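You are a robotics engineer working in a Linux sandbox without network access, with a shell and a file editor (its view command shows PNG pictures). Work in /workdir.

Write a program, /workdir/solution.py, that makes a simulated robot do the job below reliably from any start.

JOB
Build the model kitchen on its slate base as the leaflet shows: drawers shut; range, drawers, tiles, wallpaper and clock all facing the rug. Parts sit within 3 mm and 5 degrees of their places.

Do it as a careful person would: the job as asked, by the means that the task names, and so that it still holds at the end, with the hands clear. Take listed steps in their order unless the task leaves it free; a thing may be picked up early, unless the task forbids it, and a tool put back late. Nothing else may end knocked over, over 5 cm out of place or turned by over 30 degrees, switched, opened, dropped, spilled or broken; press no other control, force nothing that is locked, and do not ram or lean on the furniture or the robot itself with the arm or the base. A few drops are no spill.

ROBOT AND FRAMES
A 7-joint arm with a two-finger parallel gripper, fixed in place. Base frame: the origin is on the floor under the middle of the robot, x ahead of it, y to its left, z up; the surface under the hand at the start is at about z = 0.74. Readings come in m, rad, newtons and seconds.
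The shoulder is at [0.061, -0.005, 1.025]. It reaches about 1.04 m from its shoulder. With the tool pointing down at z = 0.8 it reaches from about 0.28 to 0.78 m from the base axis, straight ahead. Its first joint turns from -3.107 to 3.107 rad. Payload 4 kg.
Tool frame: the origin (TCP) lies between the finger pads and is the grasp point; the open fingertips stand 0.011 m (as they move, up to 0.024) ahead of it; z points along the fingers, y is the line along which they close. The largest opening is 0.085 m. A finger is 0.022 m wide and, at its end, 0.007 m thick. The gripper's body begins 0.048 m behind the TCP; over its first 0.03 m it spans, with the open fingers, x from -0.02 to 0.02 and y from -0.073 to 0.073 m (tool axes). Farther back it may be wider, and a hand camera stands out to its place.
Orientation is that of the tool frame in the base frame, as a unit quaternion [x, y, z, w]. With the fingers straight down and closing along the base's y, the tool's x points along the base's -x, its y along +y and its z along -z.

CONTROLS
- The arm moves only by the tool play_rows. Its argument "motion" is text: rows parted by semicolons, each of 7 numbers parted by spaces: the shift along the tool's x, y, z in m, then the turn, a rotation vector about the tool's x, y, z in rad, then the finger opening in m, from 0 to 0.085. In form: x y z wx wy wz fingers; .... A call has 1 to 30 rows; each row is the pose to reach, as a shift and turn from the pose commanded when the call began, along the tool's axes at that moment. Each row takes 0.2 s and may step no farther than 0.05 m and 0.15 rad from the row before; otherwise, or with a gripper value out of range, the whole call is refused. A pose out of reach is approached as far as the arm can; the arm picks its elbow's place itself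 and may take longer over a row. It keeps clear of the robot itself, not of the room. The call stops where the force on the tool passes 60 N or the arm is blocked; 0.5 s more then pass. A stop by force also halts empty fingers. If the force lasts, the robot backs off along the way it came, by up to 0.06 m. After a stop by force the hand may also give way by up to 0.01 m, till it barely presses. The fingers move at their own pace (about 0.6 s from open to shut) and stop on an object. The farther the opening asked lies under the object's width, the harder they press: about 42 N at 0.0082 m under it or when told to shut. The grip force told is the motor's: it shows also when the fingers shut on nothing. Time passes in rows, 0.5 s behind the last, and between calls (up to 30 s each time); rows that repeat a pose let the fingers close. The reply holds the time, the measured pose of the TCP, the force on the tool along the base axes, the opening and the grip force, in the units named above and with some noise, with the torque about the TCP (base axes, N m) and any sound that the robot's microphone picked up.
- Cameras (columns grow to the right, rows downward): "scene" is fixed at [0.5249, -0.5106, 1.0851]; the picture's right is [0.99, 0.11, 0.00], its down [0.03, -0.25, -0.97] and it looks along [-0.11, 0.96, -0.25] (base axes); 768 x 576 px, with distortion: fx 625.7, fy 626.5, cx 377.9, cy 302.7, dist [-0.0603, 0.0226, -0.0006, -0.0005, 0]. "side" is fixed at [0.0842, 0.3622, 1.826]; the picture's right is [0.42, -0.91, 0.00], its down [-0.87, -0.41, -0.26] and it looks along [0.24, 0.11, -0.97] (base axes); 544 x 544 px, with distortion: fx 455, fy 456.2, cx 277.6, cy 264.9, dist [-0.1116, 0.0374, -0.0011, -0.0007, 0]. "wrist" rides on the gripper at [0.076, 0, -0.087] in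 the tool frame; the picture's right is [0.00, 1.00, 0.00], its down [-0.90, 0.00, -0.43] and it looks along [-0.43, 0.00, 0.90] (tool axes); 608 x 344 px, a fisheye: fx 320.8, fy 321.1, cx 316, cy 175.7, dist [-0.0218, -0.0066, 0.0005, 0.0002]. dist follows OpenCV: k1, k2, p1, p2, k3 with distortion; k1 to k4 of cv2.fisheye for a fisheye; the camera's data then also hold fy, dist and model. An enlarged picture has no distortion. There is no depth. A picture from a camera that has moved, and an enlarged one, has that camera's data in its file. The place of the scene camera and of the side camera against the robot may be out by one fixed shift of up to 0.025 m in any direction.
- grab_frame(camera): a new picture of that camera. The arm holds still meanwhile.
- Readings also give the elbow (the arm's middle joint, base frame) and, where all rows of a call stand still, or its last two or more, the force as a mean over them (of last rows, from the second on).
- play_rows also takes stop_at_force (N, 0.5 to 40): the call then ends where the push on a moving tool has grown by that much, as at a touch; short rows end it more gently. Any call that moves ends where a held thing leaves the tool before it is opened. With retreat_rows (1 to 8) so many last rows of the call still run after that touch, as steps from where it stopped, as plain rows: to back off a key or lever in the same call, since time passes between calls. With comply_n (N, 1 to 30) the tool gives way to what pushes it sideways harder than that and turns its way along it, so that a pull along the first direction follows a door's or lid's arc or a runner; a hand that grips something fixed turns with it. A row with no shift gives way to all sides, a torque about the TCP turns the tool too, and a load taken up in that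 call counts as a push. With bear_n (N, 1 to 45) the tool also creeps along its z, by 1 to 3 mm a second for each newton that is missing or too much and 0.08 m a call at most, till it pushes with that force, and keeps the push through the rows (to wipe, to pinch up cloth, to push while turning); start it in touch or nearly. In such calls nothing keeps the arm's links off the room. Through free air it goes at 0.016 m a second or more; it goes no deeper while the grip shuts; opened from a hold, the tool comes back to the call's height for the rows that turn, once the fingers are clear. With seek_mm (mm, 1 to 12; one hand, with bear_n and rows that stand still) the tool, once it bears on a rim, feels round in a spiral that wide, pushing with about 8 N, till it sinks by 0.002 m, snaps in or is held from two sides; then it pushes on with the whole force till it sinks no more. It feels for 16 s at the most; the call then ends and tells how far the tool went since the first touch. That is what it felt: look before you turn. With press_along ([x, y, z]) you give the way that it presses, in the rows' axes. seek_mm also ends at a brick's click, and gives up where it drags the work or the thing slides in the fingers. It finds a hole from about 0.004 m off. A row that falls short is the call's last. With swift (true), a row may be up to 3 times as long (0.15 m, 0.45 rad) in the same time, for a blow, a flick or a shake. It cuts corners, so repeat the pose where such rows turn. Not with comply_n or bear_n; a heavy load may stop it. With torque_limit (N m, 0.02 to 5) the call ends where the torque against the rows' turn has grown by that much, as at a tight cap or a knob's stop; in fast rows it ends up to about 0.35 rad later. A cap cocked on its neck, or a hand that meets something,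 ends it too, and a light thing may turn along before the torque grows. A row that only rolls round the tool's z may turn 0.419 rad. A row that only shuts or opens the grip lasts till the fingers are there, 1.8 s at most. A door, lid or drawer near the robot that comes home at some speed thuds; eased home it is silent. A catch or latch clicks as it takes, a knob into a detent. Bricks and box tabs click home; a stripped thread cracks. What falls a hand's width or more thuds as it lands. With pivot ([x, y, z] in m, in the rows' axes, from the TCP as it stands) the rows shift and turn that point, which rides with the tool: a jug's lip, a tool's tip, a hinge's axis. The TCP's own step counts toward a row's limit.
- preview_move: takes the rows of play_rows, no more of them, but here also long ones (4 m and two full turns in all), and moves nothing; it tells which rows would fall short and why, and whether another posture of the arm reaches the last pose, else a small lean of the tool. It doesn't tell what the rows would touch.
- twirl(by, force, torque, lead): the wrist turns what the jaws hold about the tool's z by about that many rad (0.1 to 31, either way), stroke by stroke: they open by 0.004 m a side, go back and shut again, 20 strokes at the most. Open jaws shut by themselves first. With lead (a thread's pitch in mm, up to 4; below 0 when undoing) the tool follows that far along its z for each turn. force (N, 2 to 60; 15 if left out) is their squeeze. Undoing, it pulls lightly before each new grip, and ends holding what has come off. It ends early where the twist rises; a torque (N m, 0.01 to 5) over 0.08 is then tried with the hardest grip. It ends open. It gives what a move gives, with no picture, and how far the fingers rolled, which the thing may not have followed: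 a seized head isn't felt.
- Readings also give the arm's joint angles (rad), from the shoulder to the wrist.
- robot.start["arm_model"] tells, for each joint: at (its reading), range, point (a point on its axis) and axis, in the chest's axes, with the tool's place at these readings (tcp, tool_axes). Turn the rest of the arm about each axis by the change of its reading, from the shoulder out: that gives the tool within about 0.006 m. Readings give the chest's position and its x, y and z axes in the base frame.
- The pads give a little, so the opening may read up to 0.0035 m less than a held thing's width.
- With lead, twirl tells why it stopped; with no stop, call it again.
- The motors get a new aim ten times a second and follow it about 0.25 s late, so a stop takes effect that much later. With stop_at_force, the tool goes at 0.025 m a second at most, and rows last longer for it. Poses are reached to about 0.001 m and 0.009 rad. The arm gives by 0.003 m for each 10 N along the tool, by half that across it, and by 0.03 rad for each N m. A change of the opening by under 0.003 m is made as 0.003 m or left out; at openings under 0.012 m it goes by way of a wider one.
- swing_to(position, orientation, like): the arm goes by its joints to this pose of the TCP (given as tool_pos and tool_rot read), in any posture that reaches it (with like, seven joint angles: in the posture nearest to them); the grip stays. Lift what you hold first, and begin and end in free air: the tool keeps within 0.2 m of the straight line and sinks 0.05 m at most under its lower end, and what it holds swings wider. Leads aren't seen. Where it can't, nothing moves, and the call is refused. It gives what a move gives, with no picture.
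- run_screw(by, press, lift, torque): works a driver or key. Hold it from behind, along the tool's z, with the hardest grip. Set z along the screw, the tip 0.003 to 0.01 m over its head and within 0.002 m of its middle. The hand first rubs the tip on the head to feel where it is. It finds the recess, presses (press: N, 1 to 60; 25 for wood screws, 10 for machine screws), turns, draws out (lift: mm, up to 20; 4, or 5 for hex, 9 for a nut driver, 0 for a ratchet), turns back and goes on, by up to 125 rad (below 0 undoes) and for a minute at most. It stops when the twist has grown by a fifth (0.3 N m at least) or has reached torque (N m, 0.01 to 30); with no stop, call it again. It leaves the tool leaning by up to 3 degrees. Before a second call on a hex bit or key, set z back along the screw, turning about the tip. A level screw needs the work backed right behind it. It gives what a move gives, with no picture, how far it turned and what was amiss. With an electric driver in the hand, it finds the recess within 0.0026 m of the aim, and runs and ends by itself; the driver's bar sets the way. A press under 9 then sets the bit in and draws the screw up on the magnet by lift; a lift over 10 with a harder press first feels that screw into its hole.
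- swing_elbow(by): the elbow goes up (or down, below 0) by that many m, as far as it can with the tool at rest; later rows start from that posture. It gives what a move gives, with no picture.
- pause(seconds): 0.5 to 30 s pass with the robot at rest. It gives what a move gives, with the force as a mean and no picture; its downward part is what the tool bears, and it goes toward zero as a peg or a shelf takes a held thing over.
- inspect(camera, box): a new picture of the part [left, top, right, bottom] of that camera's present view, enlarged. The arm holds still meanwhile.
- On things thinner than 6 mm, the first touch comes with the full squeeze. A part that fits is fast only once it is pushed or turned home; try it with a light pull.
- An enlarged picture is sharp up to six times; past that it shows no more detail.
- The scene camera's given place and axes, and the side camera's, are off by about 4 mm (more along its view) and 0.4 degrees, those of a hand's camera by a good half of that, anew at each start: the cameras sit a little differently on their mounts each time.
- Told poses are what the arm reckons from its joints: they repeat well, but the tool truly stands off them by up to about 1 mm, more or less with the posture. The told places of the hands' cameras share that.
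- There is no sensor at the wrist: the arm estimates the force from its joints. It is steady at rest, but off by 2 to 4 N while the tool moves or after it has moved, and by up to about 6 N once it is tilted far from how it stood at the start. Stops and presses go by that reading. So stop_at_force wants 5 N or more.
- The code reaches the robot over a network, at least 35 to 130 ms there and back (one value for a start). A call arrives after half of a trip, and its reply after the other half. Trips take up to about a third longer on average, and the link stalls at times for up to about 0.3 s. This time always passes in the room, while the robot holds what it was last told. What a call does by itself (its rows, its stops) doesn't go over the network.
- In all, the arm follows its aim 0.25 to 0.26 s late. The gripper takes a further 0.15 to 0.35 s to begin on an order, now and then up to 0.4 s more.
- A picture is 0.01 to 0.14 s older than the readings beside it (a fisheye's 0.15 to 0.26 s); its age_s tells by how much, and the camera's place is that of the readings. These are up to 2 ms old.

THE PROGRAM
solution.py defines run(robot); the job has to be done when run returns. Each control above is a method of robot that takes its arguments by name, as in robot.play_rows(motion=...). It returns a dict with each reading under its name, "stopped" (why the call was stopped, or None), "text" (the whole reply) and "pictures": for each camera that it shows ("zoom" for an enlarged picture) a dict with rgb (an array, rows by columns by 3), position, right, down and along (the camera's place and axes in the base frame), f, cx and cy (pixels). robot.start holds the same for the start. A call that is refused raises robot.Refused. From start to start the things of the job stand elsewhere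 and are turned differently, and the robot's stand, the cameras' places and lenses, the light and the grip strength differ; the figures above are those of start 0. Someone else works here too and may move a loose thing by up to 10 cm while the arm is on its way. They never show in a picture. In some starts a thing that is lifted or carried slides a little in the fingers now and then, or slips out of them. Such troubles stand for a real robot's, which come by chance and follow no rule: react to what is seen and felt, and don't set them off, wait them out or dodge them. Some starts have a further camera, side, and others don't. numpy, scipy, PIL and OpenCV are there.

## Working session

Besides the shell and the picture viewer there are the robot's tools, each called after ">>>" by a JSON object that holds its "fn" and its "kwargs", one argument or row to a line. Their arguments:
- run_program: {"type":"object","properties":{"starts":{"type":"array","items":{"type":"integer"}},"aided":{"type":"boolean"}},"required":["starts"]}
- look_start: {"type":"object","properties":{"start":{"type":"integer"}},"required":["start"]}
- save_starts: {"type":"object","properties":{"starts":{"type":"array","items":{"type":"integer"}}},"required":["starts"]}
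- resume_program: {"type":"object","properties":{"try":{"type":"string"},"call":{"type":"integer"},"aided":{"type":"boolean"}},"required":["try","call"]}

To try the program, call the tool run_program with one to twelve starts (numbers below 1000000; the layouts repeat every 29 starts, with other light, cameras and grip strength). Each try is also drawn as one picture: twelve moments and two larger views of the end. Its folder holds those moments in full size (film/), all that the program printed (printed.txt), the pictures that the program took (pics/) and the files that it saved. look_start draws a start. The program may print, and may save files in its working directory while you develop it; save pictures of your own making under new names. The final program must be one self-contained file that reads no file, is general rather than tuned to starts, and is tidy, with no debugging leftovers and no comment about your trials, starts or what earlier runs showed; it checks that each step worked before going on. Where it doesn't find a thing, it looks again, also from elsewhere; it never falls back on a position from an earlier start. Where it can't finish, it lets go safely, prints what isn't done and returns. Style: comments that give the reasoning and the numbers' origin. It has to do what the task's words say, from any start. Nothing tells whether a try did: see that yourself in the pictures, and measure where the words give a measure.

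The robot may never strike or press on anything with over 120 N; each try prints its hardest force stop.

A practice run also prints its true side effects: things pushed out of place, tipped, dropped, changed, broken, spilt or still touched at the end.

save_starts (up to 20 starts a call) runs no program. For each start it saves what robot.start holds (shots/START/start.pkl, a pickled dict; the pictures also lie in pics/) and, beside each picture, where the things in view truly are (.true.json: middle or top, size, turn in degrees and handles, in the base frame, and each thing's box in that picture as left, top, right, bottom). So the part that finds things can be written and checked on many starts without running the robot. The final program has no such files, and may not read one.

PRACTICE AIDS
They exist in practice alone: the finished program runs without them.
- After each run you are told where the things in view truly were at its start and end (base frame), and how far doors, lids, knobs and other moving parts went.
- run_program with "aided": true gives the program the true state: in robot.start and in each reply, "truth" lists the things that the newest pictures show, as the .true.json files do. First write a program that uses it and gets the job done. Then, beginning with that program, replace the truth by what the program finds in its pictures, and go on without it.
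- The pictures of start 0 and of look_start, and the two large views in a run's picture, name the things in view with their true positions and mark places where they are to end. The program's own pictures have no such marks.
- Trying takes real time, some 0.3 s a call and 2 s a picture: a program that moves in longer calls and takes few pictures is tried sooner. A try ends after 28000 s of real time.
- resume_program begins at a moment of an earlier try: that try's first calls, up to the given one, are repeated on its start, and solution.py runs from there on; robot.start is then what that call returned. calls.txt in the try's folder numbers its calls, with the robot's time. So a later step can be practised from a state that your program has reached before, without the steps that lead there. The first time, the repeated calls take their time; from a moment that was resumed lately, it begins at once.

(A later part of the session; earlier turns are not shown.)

```bash
cd /workdir; ls; wc -l src/*.py; cat solution.py
```

```text
dev
pics
runs
shots
solution.py
src
start0
view
   180 src/a_geom.py
   158 src/b_arm.py
   307 src/c_view.py
   147 src/d_parts.py
   215 src/e_world.py
   141 src/f_find.py
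   284 src/g_scout.py
   122 src/h_grasp.py
   293 src/i_hand.py
   177 src/j_build.py
   301 src/k_panel.py
   251 src/l_job.py
  2576 total
exec(open('/workdir/dev/head.py').read())
def run(robot):
    b=Builder(Counted(robot)); ROBOT.append(b)
    try:
        b.take_stock(); compare(b); checkpoint(b,'stock'); del SAVED[:]
        b.build_all(); log('DONE')
    except Exception: log(traceback.format_exc())
    dump(b)
```

```bash
cd /workdir; cat src/a_geom.py src/b_arm.py
```

```text
import collections
import copy
import functools
import itertools
from typing import NamedTuple

import cv2
import numpy as np
from scipy import fft
from scipy.optimize import least_squares
from scipy.spatial import ConvexHull
from scipy.spatial.transform import Rotation

MM = 0.001
DEG = np.pi / 180
EX, EY, EZ = np.eye(3)


# ---------------------------------------------------------------- poses (4 x 4 matrices)

def unit(v):
    return v / np.maximum(np.linalg.norm(v, axis=-1, keepdims=True), 1e-12)


def turn(w):
    return cv2.Rodrigues(np.asarray(w, float))[0]


def turn_of(R):
    return Rotation.from_matrix(R[:3, :3]).as_rotvec()


def pose(p=(0, 0, 0), R=None):
    T = np.eye(4)
    T[:3, 3] = p
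    if R is not None:
        T[:3, :3] = R
    return T


def flat(x, y, z, yaw=0.0):
    return pose((x, y, z), turn(EZ * yaw))


def spin(w):
    return pose(R=turn(w))


def inv(T):
    return pose(-T[:3, 3] @ T[:3, :3], T[:3, :3].T)


def apply(T, X):
    return np.asarray(X) @ T[:3, :3].T + T[:3, 3]


def moved(T, d):
    return pose(T[:3, 3] + d, T[:3, :3])


def yaw_of(T):
    return np.arctan2(T[1, 0], T[0, 0])


def wrap(a):
    return (a + np.pi) % (2 * np.pi) - np.pi


def between(A, B, s):
    return pose(A[:3, 3] + s * (B[:3, 3] - A[:3, 3]), A[:3, :3] @ turn(s * turn_of(inv(A) @ B)))


def about(X, w):
    """A turn about that point."""
    return pose(X, turn(w)) @ pose(-np.asarray(X))


def apart(A, B):
    """Distance and angle between two poses."""
    return np.linalg.norm(A[:3, 3] - B[:3, 3]), np.linalg.norm(turn_of(inv(A) @ B))


# ---------------------------------------------------------------- shapes (given in mm)

def box(x0, x1, y0, y1, z0, z1):
    return np.array(list(itertools.product((x0, x1), (y0, y1), (z0, z1))), float)


def lathe(profile, x=0.0, y=0.0, sides=36):
    """Corners of a convex round body with the given (radius, height) profile."""
    a = (np.arange(sides) + 0.5) * 2 * np.pi / sides
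    return np.vstack([np.c_[x + r * np.cos(a), y + r * np.sin(a), np.full(sides, z)] for r, z in profile])


class Shape:
    """A rigid thing as a union of convex solids, with points spaced along all its edges.

    `paint` lists strokes (from, to, normal) of patterns on a face; each is brighter on its left.
    `vague` solids stand for parts without a clear outline: they take up room and hide, no more.
    """

    def __init__(self, solids, paint=(), step=2.0, vague=()):
        sharp, solids = len(solids), [*solids, *vague]
        self.solids = [corners * MM for corners in solids]
        self.corners = np.vstack(self.solids)
        self.planes, edges = [], []
        for number, corners in enumerate(solids):
            hull = ConvexHull(corners * MM)
            self.planes.append(np.unique(hull.equations.round(7), axis=0))
            for i, (tri, others) in enumerate(zip(hull.simplices, hull.neighbors)):
                for k, j in enumerate(others):
                    n1, n2 = hull.equations[i, :3], hull.equations[j, :3]
                    if i < j and n1 @ n2 < 0.9999:
                        edges.append((*np.delete(hull.points[tri], k, 0), n1, n2, np.zeros(3), number))
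        for a, b, n in paint:
            a, b, n = np.array(a) * MM, np.array(b) * MM, np.array(n, float)
            edges.append((a, b, n, n, unit(np.cross(n, b - a)), -1))
        rows, owner = [], []
        for a, b, n1, n2, bright, number in edges:
            count = int(np.ceil(np.linalg.norm(b - a) / (step * MM) - 0.01))
            for s in (np.arange(count) + 0.5) / count:
                rows.append([a + s * (b - a), (b - a) / count, n1, n2, bright])
                owner.append(number)
        p, span, n1, n2, bright = np.array(rows).transpose(1, 0, 2)
        # An edge that lies flush against another solid of the same thing does not show.
        e = 0.05 * MM
        out1, out2 = unit(n1 - n2 * np.sum(n1 * n2, 1)[:, None]), unit(n2 - n1 * np.sum(n1 * n2, 1)[:, None])
        keep = np.ones(len(p), bool)
        for number, h in enumerate(self.planes):
            for probe in (p + e * (out1 - n2), p + e * (out2 - n1)):
                keep &= ((probe @ h[:, :3].T + h[:, 3]).max(1) > 0) | np.isin(owner, (number, -1))
        self.p, self.span, self.n1, self.n2, self.bright = p[keep], span[keep], n1[keep], n2[keep], bright[keep]
        self.sharp = np.array(owner)[keep] < sharp
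        self.crease = (np.sum(self.n1 * self.n2, 1) < np.cos(40 * DEG)) | self.bright.any(1)
        self.all_planes, self.first_plane = np.vstack(self.planes), np.cumsum([0] + [len(h) for h in self.planes[:-1]])
        self.lo, self.hi = self.corners.min(0), self.corners.max(0)
        self.middle, self.radius = (self.lo + self.hi) / 2, np.linalg.norm(self.hi - self.lo) / 2

    def weighted(self, counts):
        """A copy in which each edge point counts that many times in a fit."""
        twin = copy.copy(self)
        for name in ("p", "span", "n1", "n2", "bright", "sharp", "crease"):
            setattr(twin, name, np.repeat(getattr(self, name), counts, axis=0))
        return twin

    def distance(self, X):
        """Lower bound of the distance from the points to the shape; negative inside."""
        heights = X @ self.all_planes[:, :3].T + self.all_planes[:, 3]
        return np.maximum.reduceat(heights, self.first_plane, axis=1).min(1)

    def hides(self, X, eye, grow=-0.04 * MM):
        """Which of the points have this shape between them and the eye."""
        hidden = np.zeros(len(X), bool)
        sight = unit(X - eye)
        near = np.flatnonzero(np.linalg.norm(np.cross(sight, self.middle - eye), axis=1) < self.radius + abs(grow))
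        for h in self.planes if len(near) else ():
            at_point = X[near] @ h[:, :3].T + h[:, 3] - grow
            rate = h[:, :3] @ eye + h[:, 3] - grow - at_point
            s = -at_point / np.where(np.abs(rate) < 1e-12, 1e-12, rate)
            enter = np.where(rate < 0, s, 0).max(1).clip(0)
            leave = np.where(rate >= 0, s, 1).min(1)
            hidden[near[enter < leave]] = True
        return hidden


def transformed(shape, T):
    return Shape([apply(T, solid) / MM for solid in shape.solids], step=4)


def gap(a, A, b, B, limit):
    """The gap between shape a at pose A and shape b at pose B, or `limit` if it is wider."""
    D = inv(B) @ A
    corners = apply(D, a.corners)
    if (corners.min(0) > b.hi + limit).any() or (corners.max(0) < b.lo - limit).any():
        return limit
    for shape, X in ((b, apply(D, a.p)), (a, apply(inv(D), b.p))):
        X = X[((X > shape.lo - abs(limit)) & (X < shape.hi + abs(limit))).all(1)]
        if len(X):
            limit = min(limit, shape.distance(X).min())
    return limit


# ---------------------------------------------------------------- the arm and its hand

TABLE = 0.740
# Link lengths as robot.start["arm_model"] gives them: upper arm, forearm, wrist to TCP.
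SHOULDER = np.array([0.06, 0.0, 1.0247])
UPPER_ARM, FOREARM, HAND = 0.4208, 0.3143, 0.3095
REACH = 0.722  # of the wrist; leaves the elbow bent by 20 degrees, clear of the stretched posture
WIDE_OPEN = 0.085
DOWN = np.diag([1.0, -1.0, -1.0])  # fingers straight down, camera towards +x
CAMERA = pose((0.076, 0, -0.087), turn(EY * -0.4444) @ turn(EZ * np.pi / 2))  # in the tool frame


def joints(T):
    """Joint angles for a tool pose with the elbow at its highest; None where the arm cannot go."""
    w = T[:3, 3] - HAND * T[:3, 2] - SHOULDER
    d = np.linalg.norm(w)
    if d > REACH or np.hypot(w[0], w[1]) < 0.23 or d < 0.27:
        return None
    q1 = np.arctan2(w[1], w[0])
    q4 = np.arccos((d * d - UPPER_ARM ** 2 - FOREARM ** 2) / (2 * UPPER_ARM * FOREARM))
    q2 = np.arccos(w[2] / d) - np.arctan2(FOREARM * np.sin(q4), UPPER_ARM + FOREARM * np.cos(q4))
    W = (turn(EZ * q1) @ turn(EY * (q2 + q4))).T @ T[:3, :3]
    q5, q6, q7 = -np.arctan2(W[1, 2], W[0, 2]), np.arccos(np.clip(W[2, 2], -1, 1)), -np.arctan2(-W[2, 1], W[2, 0])
    # Joint 6 ends at 2.04 and joint 7 at 3.05. The shoulder would flip over near q2 = 0, and the wrist
    # where the hand does not bend down from the forearm.
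    if q2 < 0.05 or q6 * np.cos(q5) < 0.3 or q6 > 1.97 or abs(q7) > 2.95:
        return None
    return np.array([q1, q2, 0.0, q4, q5, q6, q7])


def fingertip(opening):
    """How far the fingertips stand ahead of the TCP: they swing on links 57 mm long."""
    return 0.0243 - 0.965 * (0.0569 - np.sqrt(0.05715 ** 2 - (opening / 2 - 0.005) ** 2))


def prism(x, outline):
    """A (y, z) outline drawn out from -x to x."""
    return np.array([(s * x, y, z) for s in (1, -1) for y, z in outline], float)


@functools.lru_cache(None)
def hand_shape(millimetres):
    """Fingers, linkage, body, camera and last arm link at that opening, as measured in pictures."""
    y, tip = millimetres / 2, fingertip(millimetres * MM) / MM
    crank_y, crank_z = np.interp(millimetres, (0, 30, 85), (62, 67, 70)), -np.interp(millimetres, (0, 30, 85), (63, 70, 90))
    finger = [prism(11, [(y, tip), (y + 7, tip), (y + 7, tip - 37.5), (y, tip - 37.5)]),
              prism(7.5, [(y + 7, tip - 6), (y + 13.5, tip - 7), (y + 17, tip - 38), (y + 7, tip - 38)]),
              prism(14, [(y + 5, tip - 38), (y + 14, tip - 33), (y + 31, tip - 41), (crank_y, crank_z),
                         (crank_y, crank_z - 14), (35, -105), (10, -60)]),
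              prism(19.5, [(y + 3, tip - 49), (y + 16, tip - 46), (28, -75), (6, -62)])]
    body = [box(-20, 20, -36, 36, -100, -48), lathe([(39, -150), (39, -92)], sides=10),
            lathe([(47, -370), (47, -150)], sides=10), box(-55, -30, -18, 18, -120, -80),
            box(32, 77, -43, 43, -162, -137)]
    camera = box(35, 98, -18, 18, -120, -80)
    seen = finger + [f * [1, -1, 1] for f in finger] + body[:1]
    return Shape(seen + body[1:] + [camera], step=5), Shape(seen, step=50)


def hand(opening):
    return hand_shape(round(opening / MM))[0]


class Arm:
    """The robot's calls in terms of tool poses in the base frame."""

    def __init__(self, robot):
        self.robot, self.lens = robot, robot.start["pictures"]["wrist"]
        self.mount = np.eye(4)  # where the wrist camera truly sits, against its told place
        self.offset = np.zeros(3)  # of the camera's told place against the tool's; up to 1 mm
        self.tag = ""  # DEV
        self.note(robot.start)
        self.aim, self.grip, self.stop = self.tool, WIDE_OPEN, None

    def note(self, reply):
        self.reply, self.opening = reply, reply["opening"]
        self.tool = pose(reply["tool_pos"] + self.offset, Rotation.from_quat(reply["tool_rot"]).as_matrix())
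        self.force = np.array(reply.get("mean force", reply["wrist_force"]))
        for key in set(reply) - KNOWN:  # DEV
            log("  REPLY", key, reply[key])  # DEV

    def pause(self, seconds=0.5):
        self.note(self.robot.pause(seconds=seconds))

    def follow(self, poses, stride=0.035, pressing=False, **options):
        """Goes through the poses in straight lines; tells whether it got to the end.

        Rows count from the commanded pose, so that is tracked here; only after a stop, or where
        the arm fell short, is it taken anew from the readings. A pressing arm gives like a
        spring and is meant to stay behind its aim.
        """
        rows, last = [], self.aim
        for T in poses:
            far, angle = apart(last, T)
            count = int(max(1, np.ceil(far / stride), np.ceil(angle / 0.12)))
            rows += [between(last, T, (k + 1) / count) for k in range(count)]
            last = T
        # 16 rows keep a call's turn under 2 rad, where rotation vectors still step evenly.
        for first in range(0, len(rows), 16):
            steps = [inv(self.aim) @ T for T in rows[first:first + 16]]
            motion = ";".join(" ".join(f"{v:.6f}" for v in (*D[:3, 3], *turn_of(D), self.grip)) for D in steps)
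            self.note(self.robot.play_rows(motion=motion, **options))
            end = self.aim @ steps[-1]
            self.aim, self.stop = pose(end[:3, 3], turn(turn_of(end))), self.reply["stopped"]
            if self.stop or not (pressing or self.arrived()):
                log("  short", self.stop, np.round(apart(self.tool, self.aim), 4), self.force)  # DEV
                self.pause()
                if self.stop or not self.arrived():
                    self.aim, self.stop = self.tool, self.stop or "short of its aim"
                    return False
        return True

    def arrived(self):
        far, angle = apart(self.tool, self.aim)
        return far < 4 * MM and angle < 0.03

        self.grip = float(np.clip(opening, 0, WIDE_OPEN))
        self.note(self.robot.play_rows(motion=f"0 0 0 0 0 0 {self.grip:.4f}"))

    def pixel(self, X):
        """Where points show in the fisheye picture."""
        Y = apply(inv(self.tool @ CAMERA), X)
        r = np.maximum(np.hypot(Y[..., 0], Y[..., 1]), 1e-9)
        angle = np.arctan2(r, Y[..., 2])
        return (self.lens["f"] * angle / r)[..., None] * Y[..., :2] + [self.lens["cx"], self.lens["cy"]]

    def picture(self, X=None, half=1.0):
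        """An enlarged picture of what lies within `half` (m) of the point X, or of the middle."""
        self.pause()  # the picture is 0.2 s old, and the arm takes a while over its last millimetre
        size = np.array(self.lens["rgb"].shape[1::-1])
        middle, span = size / 2, size[1] / 2
        if X is not None:
            far = np.linalg.norm(X - apply(self.tool, CAMERA[:3, 3]))
            span = np.clip(self.lens["f"] * np.arctan(half / far), size[1] / 10, span)
            middle = np.clip(self.pixel(X), span, size - span)
        reply = self.robot.inspect(camera="wrist", box=[int(round(v)) for v in (*(middle - span), *(middle + span))])
        view = View(reply["pictures"]["zoom"], self.mount, self.opening)
        SAVED.append(dict(tag=self.tag, pic=view.picture, opening=self.opening))  # DEV
        # Poses are counted as the camera's places are, so that what is seen can be aimed at.
        shift = view.tool[:3, 3] - self.tool[:3, 3]
        self.offset, self.aim, self.tool = self.offset + shift, moved(self.aim, shift), view.tool
        return view


def polar(T):
    """A tool pose as bearing, radius, height, lean (two numbers) and roll, seen from the shoulder."""
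    x, y, _ = T[:3, 3] - SHOULDER
    bearing = np.arctan2(y, x)
    R = turn(EZ * -bearing) @ T[:3, :3]
    lean = unit(np.cross(-EZ, R[:, 2])) * np.arccos(np.clip(-R[2, 2], -1, 1))
    return np.array([bearing, np.hypot(x, y), T[2, 3], lean[0], lean[1], yaw_of(turn(-lean) @ R)])


def from_polar(c):
    R = turn(EZ * c[0]) @ turn([c[3], c[4], 0]) @ turn(EZ * c[5]) @ DOWN
    return pose((SHOULDER[0] + c[1] * np.cos(c[0]), SHOULDER[1] + c[1] * np.sin(c[0]), c[2]), R)
```

```bash
cd /workdir; cat src/d_parts.py src/e_world.py
```

```text
# ---------------------------------------------------------------- the kit, as measured in pictures
# Each part has its origin under its middle, x along its width and its front towards -y.

def band(x0, x1, y0, y1, bright=True):
    """The long edges of a stripe painted on the plane z = 0."""
    corners = [(x0, y0, 0), (x1, y0, 0), (x1, y1, 0), (x0, y1, 0)][::1 if bright else -1]
    return [(a, b, EZ) for a, b in zip(corners, corners[1:] + corners[:1]) if np.abs(np.subtract(a, b)).max() > 3]


def ring(x, y, r, bright):
    a = np.linspace(0, 2 * np.pi, 33)[::1 if bright else -1]
    corners = np.c_[x + r * np.cos(a), y + r * np.sin(a), 0 * a]
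    return [(p, q, EZ) for p, q in zip(corners, corners[1:])]


def hole(x, r):
    """The dark mouth of a hole in the underside."""
    return [(p, q, -EZ) for p, q, _ in ring(x, 0, r, True)]


def peg(x, y, z, height, radius):
    return lathe([(radius, z), (radius, z + height - 2.5), (0.72 * radius, z + height)], x, y, 12)


BASE_HEIGHT = 22 * MM
PEG_ROW, TILE_SLOT, WALL_SLOT = 13.2, 43.55, 63.5


def base_shape():
    """The base, with its origin on top: two slots, the joints of the slates and the rug's rings."""
    paint = band(-125.6, 125.6, WALL_SLOT - 3.8, WALL_SLOT + 3.8, False) + band(-95.7, 95.7, TILE_SLOT - 3.25, TILE_SLOT + 3.25, False)
    for y, x0, x1 in ((24.6, -130, 130), (-8.4, -130, 130), (-41.4, -130, -15), (-41.4, 48, 130)):
        paint += band(x0, x1, y - 0.74, y + 0.74)
    for first, y0, y1 in ((-83.2, 27, 34), (-110, -6, 22), (-83.2, -39, -10), (-110, -72, -44)):
        for x in np.arange(first, 130, 50.93):
            if y0 > -10 or not -15 < x < 48:
                paint += band(x - 0.74, x + 0.74, y0, y1)
    for k in range(7):
        paint += ring(16, -44.7, 26.5 - 3 * k, k % 2 == 0)
    pegs = [peg(s * x, PEG_ROW, 0, 7, r) for x, r in ((40.4, 4.2), (81, 3.2), (113, 3.2)) for s in (1, -1)]
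    return Shape([box(-134.8, 134.8, -74.4, 74.4, -BASE_HEIGHT / MM, 0)] + pegs, paint, 4)


def carcass_shape():
    sides = [box(-29, -25.5, -23.5, 23.5, 0, 68.6), box(25.5, 29, -23.5, 23.5, 0, 68.6), box(-25.5, 25.5, 20.5, 23.5, 0, 68.6)]
    boards = [box(-25.5, 25.5, -23.5, 20.5, *z) for z in ((0, 9.1), (26.1, 28.6), (45.6, 48.1), (65.1, 68.6))]
    return Shape(sides + boards + [peg(x, -2.3, 68.6, 4.4, 3) for x in (-16, 16)])


def drawer_shape():
    return Shape([box(-27.3, 27.3, -23.5, -19.5, 0, 17.2), box(-24.6, -21.6, -19.5, 23.5, 0, 15.7), box(21.6, 24.6, -19.5, 23.5, 0, 15.7),
                  box(-21.6, 21.6, 20.5, 23.5, 0, 15.7), box(-21.6, 21.6, -19.5, 20.5, 0, 2)])


def range_shape():
    return Shape([box(-66.2, 66.2, -23.8, 25.5, 0, 71.3)] + [peg(x, 0.2, 71.3, 5.5, 3) for x in (-42, 6.2, 45.2)], step=3)


def mantel_shape():
    return Shape([box(-101, 101, -9.9, 9.9, 14, 17.3), box(-99, 99, -7.5, 7.5, 0, 14), box(55.2, 65.2, -2.3, 2.3, 17.3, 22.2),
                  peg(-64.9, 0, 17.3, 5.4, 2.7), peg(-19.7, 0, 17.3, 5.4, 2.7)], step=3)


def clock_shape():
    """A drum on a foot; only the front has the dark dial."""
    a = np.arange(25) * np.pi / 12
    dial = np.c_[12 * np.cos(a), np.full(25, -6), 20.9 - 12 * np.sin(a)]
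    drum = lathe([(14.1, -5.9), (14.1, 5.9)])[:, [0, 2, 1]] + [0, 0, 20.9]
    return Shape([drum, box(-10.9, 10.9, -6.85, 6.85, 0, 8.2)], [(p, q, -EY) for p, q in zip(dial, dial[1:])])


def leaflet_shape():
    """An A3 sheet with a printed frame, leaning back over its foot plate; the origin is under its lower edge."""
    sheet = pose((0, 0, 5), turn(EX * 60 * DEG))
    frame = band(-201.5, -200.5, 7, 250, False) + band(200.5, 201.5, 7, 250, False) + band(-201, 201, 6.8, 7.8, False)
    return Shape([apply(sheet, box(-210, 210, 0, 300, -3, 0)), box(-203, 203, 10, 192, 0, 4)],
                 [(*apply(sheet, (a, b)), sheet[:3, 2]) for a, b, _ in frame], 8)


class Kind:
    """A sort of thing: its shape, its tones against the table's, and how often it looks the same in a turn."""

    def __init__(self, name, shape, colours=(0, 0, 0), turns=1):
        self.name, self.shape, self.colours, self.turns = name, shape, np.atleast_2d(colours), turns
        self.upright = flat(0, 0, -shape.lo[2])

    def rests(self):
        """The ways in which it can lie on a level surface, from upright to upside down."""
        faces, middle, poses = ConvexHull(self.shape.corners).equations, self.shape.middle, [self.upright]
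        for down in {ROUND: (EY,), 2: (EY, EX), 1: (EY, -EY, EX, -EX)}[self.turns] + (EZ,):
            # It lies on the face of its hull that is under its middle.
            *normal, offset = min(faces[faces[:, :3] @ down > 0.1], key=lambda f: -(f[:3] @ middle + f[3]) / (f[:3] @ down))
            R = Rotation.align_vectors([-EZ, np.cross(down, EZ) + EX * down[2]], [normal, np.cross(down, EZ) + EX * down[2]], [1e3, 1])[0].as_matrix()
            poses.append(pose(-(R @ middle) * [1, 1, 0] - EZ * offset, R))
        return poses


ROUND = 0
BASE = Kind("base", base_shape(), (-0.3, 0, -0.05))
CARCASS = Kind("carcass", carcass_shape(), (-0.14, 0.28, 0.31))
DRAWER = Kind("drawer", drawer_shape(), (-0.22, 0.15, 0.11))
WORKTOP = Kind("worktop", Shape([box(-28.9, 28.9, -25.4, 25.4, 0, 7.6)], hole(-16, 3.5) + hole(16, 3.5)), (-0.67, -0.03, -0.09), 2)
RANGE = Kind("range", range_shape(), [(-0.66, -0.08, -0.1), (-0.9, -0.6, -0.15)])
SCONES = Kind("scone board", Shape([lathe([(17, 0), (17, 9.5)])], hole(0, 3.7), vague=[lathe([(13.5, 9.5), (12.5, 18)], sides=12)]), (-0.3, 0.29, 0.26), ROUND)
LID = Kind("hotplate lid", Shape([lathe([(15, 0), (15, 4)]), lathe([(15.5, 4), (15.5, 9.1), (12, 10), (7, 10.7), (1, 11)])], hole(0, 3.7)),
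           (0, 0.02, 0.04), ROUND)
TILES = Kind("tile panel", Shape([box(-95, 95, -3, 3, 0, 130)], step=4))
MANTEL = Kind("mantel", mantel_shape(), (-0.12, 0.22, 0.3))
PLANT = Kind("plant", Shape([lathe([(7.9, 0), (9.5, 15.8)])], hole(0, 3.3), vague=[lathe([(5, 15.8), (9, 26), (4, 35)], sides=12)]),
             [(-0.7, -0.1, 0.06), (-0.4, 0.65, 0.13), (-0.8, -0.45, 0.16)], ROUND)
VASE = Kind("vase", Shape([lathe([(6.9, 0), (9.4, 5), (9.1, 12.3), (3.55, 18.3)]), lathe([(3.55, 18.3), (3.55, 21)])], hole(0, 3.3)),
            (-0.35, -0.6, -0.23), ROUND)
CLOCK = Kind("clock", clock_shape(), (-0.14, 0.23, 0.38))
WALL = Kind("wallpaper wall", Shape([box(-124.5, 124.5, -3.5, 3.5, 0, 196)], step=4))
RACK = Kind("rack", Shape([box(-90, 90, *y, 0, 23.5) for y in ((-19, -4), (4, 38), (46, 61))], step=4))
# The two panels stand in the rack's slots, whose floors are 5 mm up; the wall leans back a little.
IN_RACK = {TILES: flat(0, 0, 5 * MM), WALL: pose((0, 42 * MM, 5 * MM), turn(EX * -1.5 * DEG))}
FULL_RACK = Kind("full rack", Shape([solid / MM for solid in RACK.shape.solids]
                                    + [apply(T, kind.shape.corners) / MM for kind, T in IN_RACK.items()], step=6), (-0.2, 0, 0))
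LEAFLET = Kind("leaflet", leaflet_shape(), (0.1, -0.02, -0.05))
STAND = Kind("scene camera", Shape([box(-80, 80, -80, 80, -350, 80)], step=20))  # with room to spare
# The spares of another job lie beside the kit; the nuts look much like the lids.
NUT = Kind("nut", Shape([lathe([(12.4, 0), (12.4, 8), (10.7, 14), (6.2, 18.5), (1, 20)])]), (0.05, 0.02, 0.03), ROUND)
HINGE = Kind("hinge", Shape([box(-12, 12, -62, 62, 0, 10), box(-17, 17, 56, 80, 0, 30)], step=4), (-0.65, -0.29, -0.08))

# Large things first: what is found is ruled out as a place for the smaller ones.
STOCK = {RANGE: 1, CARCASS: 2, MANTEL: 1, DRAWER: 6, WORKTOP: 2, HINGE: 2, SCONES: 1, VASE: 1, PLANT: 1, CLOCK: 1, LID: 2, NUT: 4}

# Where the pads may pinch: the closing axis and the block between them (mm). The first is the best;
# the last ones are for parts that are hard to reach or have fallen over.
PINCHES = {
    CARCASS: [(EX, box(-29, 29, -8, 8, 46, 66)), (EY, box(-8, 8, -23.5, 23.5, 45, 68)), (EX, box(-29, 29, -8, 8, 60, 68)),
              (EY, box(-8, 8, -23.5, 23.5, 61, 68)), (EX, box(-29, 29, -8, 8, 8, 28)), (EY, box(-8, 8, -23.5, 23.5, 2, 28))],
    DRAWER: [(EX, box(-27.3, 27.3, -23.5, -19.5, 2, 16)), (EY, box(-8, 8, -23.5, 23.5, 2, 15)), (EX, box(-24.6, 24.6, -4, 12, 2, 15))],
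    WORKTOP: [(EX, box(-28.9, 28.9, -8, 8, 2, 7.6)), (EY, box(-8, 8, -25.4, 25.4, 2, 7.6))],
    RANGE: [(EY, box(x - 8, x + 8, -25.2, 25.5, *z)) for z in ((48, 70), (62, 70), (8, 30)) for x in (0, -35, 35)]
           + [(EZ, box(x - 8, x + 8, -15, 15, 0, 71.3)) for x in (-18, 26)],
    SCONES: [(EX, box(-17, 17, -3, 3, 2, 9.5))],
    LID: [(EX, box(-15.5, 15.5, -3, 3, 3, 9))],
    MANTEL: [(EY, box(x - 8, x + 8, -9.9, 9.9, 5, 17.3)) for x in (0, -40, 40, -80, 80)] + [(EZ, box(2, 18, -7, 7, 0, 17.3))],
    PLANT: [(EX, box(-9.5, 9.5, -3, 3, 10, 15.8))],  # a cone creeps up the pads, so it starts near their tips
    VASE: [(EX, box(-9.4, 9.4, -3, 3, 4, 12))],
    CLOCK: [(EY, box(-8, 8, -6.85, 6.85, 2, 8.2)), (EX, box(-14.1, 14.1, -5, 5, 17, 25))],
}


# ---------------------------------------------------------------- what stands where, and ways through it

class Trouble(Exception):
    """A step did not go as planned."""


class Thing:
    def __init__(self, kind, T):
        self.kind, self.shape, self.T = kind, kind.shape, T
        self.place = None  # its number in PLACES once it is built in

    @property
    def centre(self):
        return apply(self.T, self.shape.middle)

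    @property
    def body(self):
        return self.shape, self.T


SIGHT = CAMERA[:3, :3] @ unit(np.array([0, -0.16, 1]))  # the middle of what the fingers leave free
GAZES = np.array([(0, 0, 0, side, -lean, roll) for lean in np.arange(-0.45, 1.1, 0.1) for side in np.arange(-3, 4) * 0.2
                  for roll in np.arange(-6, 7) * 0.47])
GAZE_AXES = np.array([from_polar(gaze)[:3, :3] for gaze in GAZES])
CRUISE_MARGIN, LOW_MARGIN = 12 * MM, 8 * MM
SWEEP = np.array([0.5, 1, 1, 0.2, 0.2, 0.13])  # how far a unit of each polar number moves the hand's corners


def lowest(bodies):
    return min(apply(T, shape.corners)[:, 2].min() for shape, T in bodies)


def unwound(T):
    """Polar numbers whose roll counts on as the wrist's last joint does."""
    c, q = polar(T), joints(T)
    return c if q is None else np.r_[c[:5], q[6] + wrap(c[5] - q[6])]


class World:
    def __init__(self):
        self.things = []
        self.fences = {}  # planes (inward normal, a point) beyond which the room is unknown
        self.table = None  # lines (outward normal, offset) within which there is table for sure
        self.random = np.random.default_rng(0)

    def add(self, kind, T):
        self.things.append(Thing(kind, T))
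        return self.things[-1]

    def all(self, kind):
        return [thing for thing in self.things if thing.kind is kind]

    def supposing(self, things, D=None):
        """A copy of the world in which these things have been moved by D, or are gone."""
        world = copy.copy(self)
        world.things = [thing for thing in self.things if thing not in things]
        world.things += [Thing(thing.kind, D @ thing.T) for thing in things if D is not None]
        return world

    def bodies(self, *but):
        return [thing.body for thing in self.things if thing not in but]

    def clearance(self, bodies, limit, but=()):
        """The least gap between these bodies and the other things, or `limit` if all are wider."""
        others = self.bodies(*but)
        centres = np.array([apply(T, shape.middle) for shape, T in others]).reshape(-1, 3)
        radii = np.array([shape.radius for shape, _ in others])
        for shape, T in bodies:
            corners = apply(T, shape.corners)
            limit = min(limit, *(((corners - point) @ normal).min() for normal, point in self.fences.values()), np.inf)
            away = np.linalg.norm(centres - centres.clip(corners.min(0), corners.max(0)), axis=1) - radii
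            for k in np.flatnonzero(away < max(limit, 0)):
                limit = gap(shape, T, *others[k], limit)
        return limit

    def route(self, start, goal, load, floor, but=()):
        """Legs of tool poses that take the load (shapes with their poses in the tool frame) to the goal.

        Legs are straight in polar numbers, so they curve round the robot. Trees of legs grow from
        both ends, first upwards, until a free leg joins them.
        """
        def at(T):
            return [(shape, T @ G) for shape, G in load]

        ends = np.array([unwound(start), unwound(goal)])
        tight = np.array([self.clearance(at(T), CRUISE_MARGIN, but) for T in (start, goal)]) - MM
        low = np.array([lowest(at(T)) for T in (start, goal)]) - 2 * MM

        def leg(a, b):
            count = int(np.linalg.norm((b - a) * SWEEP) / 0.012) + 1
            return a + (b - a) * (np.arange(1, count + 1) / count)[:, None]

        def free(a, b):
            for c in self.random.permutation(leg(a, b)):
                # Where an end is tight or low, the way may be so too, but only close to that end.
                T, gone = from_polar(c), np.linalg.norm((c - ends) * SWEEP, axis=1)
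                margin = min(CRUISE_MARGIN, *(tight + 0.1 * gone))
                if joints(T) is None and gone[0] > 0.03 or lowest(at(T)) < min(floor, *(low + 0.3 * gone)):
                    return False
                if self.clearance(at(T), margin, but) < margin:
                    return False
            return True

        trees = [[ends[0]]], [[ends[1]]]
        way = list(ends) if free(*ends) else None
        for k in range(1500 * (way is None)):
            mine, theirs = trees[k % 2], trees[1 - k % 2]
            some = [mine[j] for j in self.random.integers(len(mine), size=5)]
            if k < 12:
                path, step = mine[0], np.array([0, 0, 0.04 * (1 + k // 2), 0, 0, 0])
            elif k % 6 < 4:  # short steps climb out of a narrow place
                path, step = max(some, key=lambda path: min(path[-1][2], 1.05)), [0, 0, 0.02, 0, 0, 0] + self.random.normal(0, 0.012, 6) / SWEEP
            else:
                path, easy = some[0], np.r_[some[0][-1][0], 0.5, 1.05, 0, 0, some[0][-1][5]]
                step = self.random.random(6) * (easy - path[-1]) + self.random.normal(0, 0.08 * self.random.random(), 6) / SWEEP
            path = path + [path[-1] + step]
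            if free(*path[-2:]):
                mine.append(path)
                near = sorted(theirs, key=lambda other: np.linalg.norm((other[-1] - path[-1]) * SWEEP))[:6]
                other = next((other for other in near if free(path[-1], other[-1])), None)
                if other is not None:
                    way = (path + other[::-1])[::1 - 2 * (k % 2)]
                    break
        if way is None:
            raise Trouble("no free way")
        legs = []
        while len(way) > 1:
            k = next(k for k in range(len(way) - 1, 0, -1) if k == 1 or free(way[0], way[k]))
            legs.append([from_polar(c) for c in leg(way[0], way[k])[::-2][::-1]])
            way = way[k:]
        return legs

    def inland(self, X):
        """How far the points are from where the table may end."""
        return -(X[..., :2] @ self.table[:, :2].T + self.table[:, 2]).max(-1)

    def harm(self, X, radius):
        """A measure of the harm done if a thing of that radius falls at these points: on other things, or off the table."""
        harm = 1 + 30 * np.clip(1 - (self.inland(X) - radius) / 0.08, 0, 2) ** 2
        for shape, T in self.bodies():
            corners = apply(T, shape.corners)
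            sides = ConvexHull(corners[:, :2]).equations
            away = (X[..., :2] @ sides[:, :2].T + sides[:, 2]).max(-1) - radius
            height = min(corners[:, 2].max() - TABLE, 0.15)
            harm += (3 + 60 * height) * np.clip(1 - away / (0.01 + 0.4 * height), 0, 1)
        return harm

    def low_route(self, start, goal, load, floor, wanted):
        """Tool poses that keep the last shape of the load low, and over bare table where that can be done.

        Many ways round two corners are graded from above; the best is then raised wherever it is not free.
        """
        def at(T):
            return [(shape, T @ G) for shape, G in load]

        shape, hold = load[-1]
        a, b = (apply(T @ hold, shape.middle) for T in (start, goal))
        ends, (first, last) = np.array([unwound(start), unwound(goal)]), np.linspace(a, b, 4)[1:3]
        bends = self.random.normal(size=(400, 2, 3)) * [1, 1, 0] * np.linspace(0, 0.12, 400)[:, None, None] + [first, last]
        corners = np.concatenate([np.tile(a, (400, 1, 1)), bends, np.tile(b, (400, 1, 1))], 1)
        lengths = np.linalg.norm(np.diff(corners[..., :2], axis=1), axis=2) + 1e-6
        harm = self.harm(np.linspace(corners[:, :-1], corners[:, 1:], 15), min(shape.radius, 0.04)).mean(0)
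        tight = np.array([self.clearance(at(T), wanted) for T in (start, goal)]) - MM
        yaw = np.sum((ends[1] - ends[0])[[0, 5]])
        for k, level in itertools.product(np.argsort(np.sum(harm * lengths, 1))[:12], (True, False)):
            gone = np.r_[0, np.cumsum(lengths[k])]
            shares = np.linspace(0, 1, int(np.hypot(gone[-1], np.linalg.norm((ends[1] - ends[0])[3:] * SWEEP[3:])) / 0.012) + 3)
            way = []
            for s in shares:
                X = np.array([np.interp(s * gone[-1], gone, corners[k, :, j]) for j in range(3)])
                # Turning about the upright keeps the load level; where the arm cannot do that, its own lean counts.
                T = spin(EZ * s * yaw) @ between(start, spin(EZ * -yaw) @ goal, s) if level else from_polar(ends[0] + s * (ends[1] - ends[0]))
                T = moved(T, X - apply(T @ hold, shape.middle))
                T = moved(T, EZ * (floor - lowest(at(T))))
                margin = min(wanted, *(tight + 0.1 * gone[-1] * np.array([s, 1 - s])))
                while T[2, 3] < 1.3 and self.clearance(at(T), margin) < margin:
                    T = moved(T, EZ * 5 * MM)
                way.append(T)
            # Each step is made at the height of its higher end, and rising begins ahead of time.
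            z = np.array([T[2, 3] for T in way])
            z[[0, -1]] = start[2, 3], goal[2, 3]
            z = (z - 0.025 * np.maximum(np.abs(np.subtract.outer(*[np.arange(len(z))] * 2)) - 1, 0)).max(1)
            way = [moved(T, EZ * (height - T[2, 3])) for T, height in zip(way, z)]
            if all(joints(T) is not None for T in way[1:]):
                return way + [goal]
        return None

    def viewpoint(self, points, far, towards, start, floor, but=()):
        """A free tool pose that shows the points from about `far` away, in about the direction `towards`."""
        X = points.mean(0)
        axes = turn(EZ * polar(pose(X))[0]) @ GAZE_AXES
        cost = np.arccos(np.clip(axes @ SIGHT @ -unit(towards), -1, 1))
        cost += 0.08 * np.abs(GAZES[:, 5] - polar(start)[5]) + 0.15 * np.hypot(GAZES[:, 3], GAZES[:, 4])
        stretches = 1.12 ** np.arange(8)
        cost = cost[:, None] + np.log(stretches)
        best, least = None, np.inf
        for k, j in zip(*np.unravel_index(np.argsort(cost, axis=None), cost.shape)):
            if cost[k, j] > min(least, 2.5):
                break
            eye = X - axes[k] @ SIGHT * far * stretches[j]
            T = pose(eye - axes[k] @ CAMERA[:3, 3], axes[k])
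            bodies = [(hand(WIDE_OPEN), T)]
            if T[2, 3] < floor or joints(T) is None or lowest(bodies) < floor:
                continue
            if self.clearance(bodies, 2 * CRUISE_MARGIN) > 1.5 * CRUISE_MARGIN:
                hidden = np.zeros(len(points), bool)
                for shape, U in self.bodies(*but):
                    hidden |= shape.hides(apply(inv(U), points), apply(inv(U), eye))
                if cost[k, j] + 2 * hidden.mean() < least:
                    best, least = T, cost[k, j] + 2 * hidden.mean()
        if best is None:
            raise Trouble("no place to look from")
        return best
```

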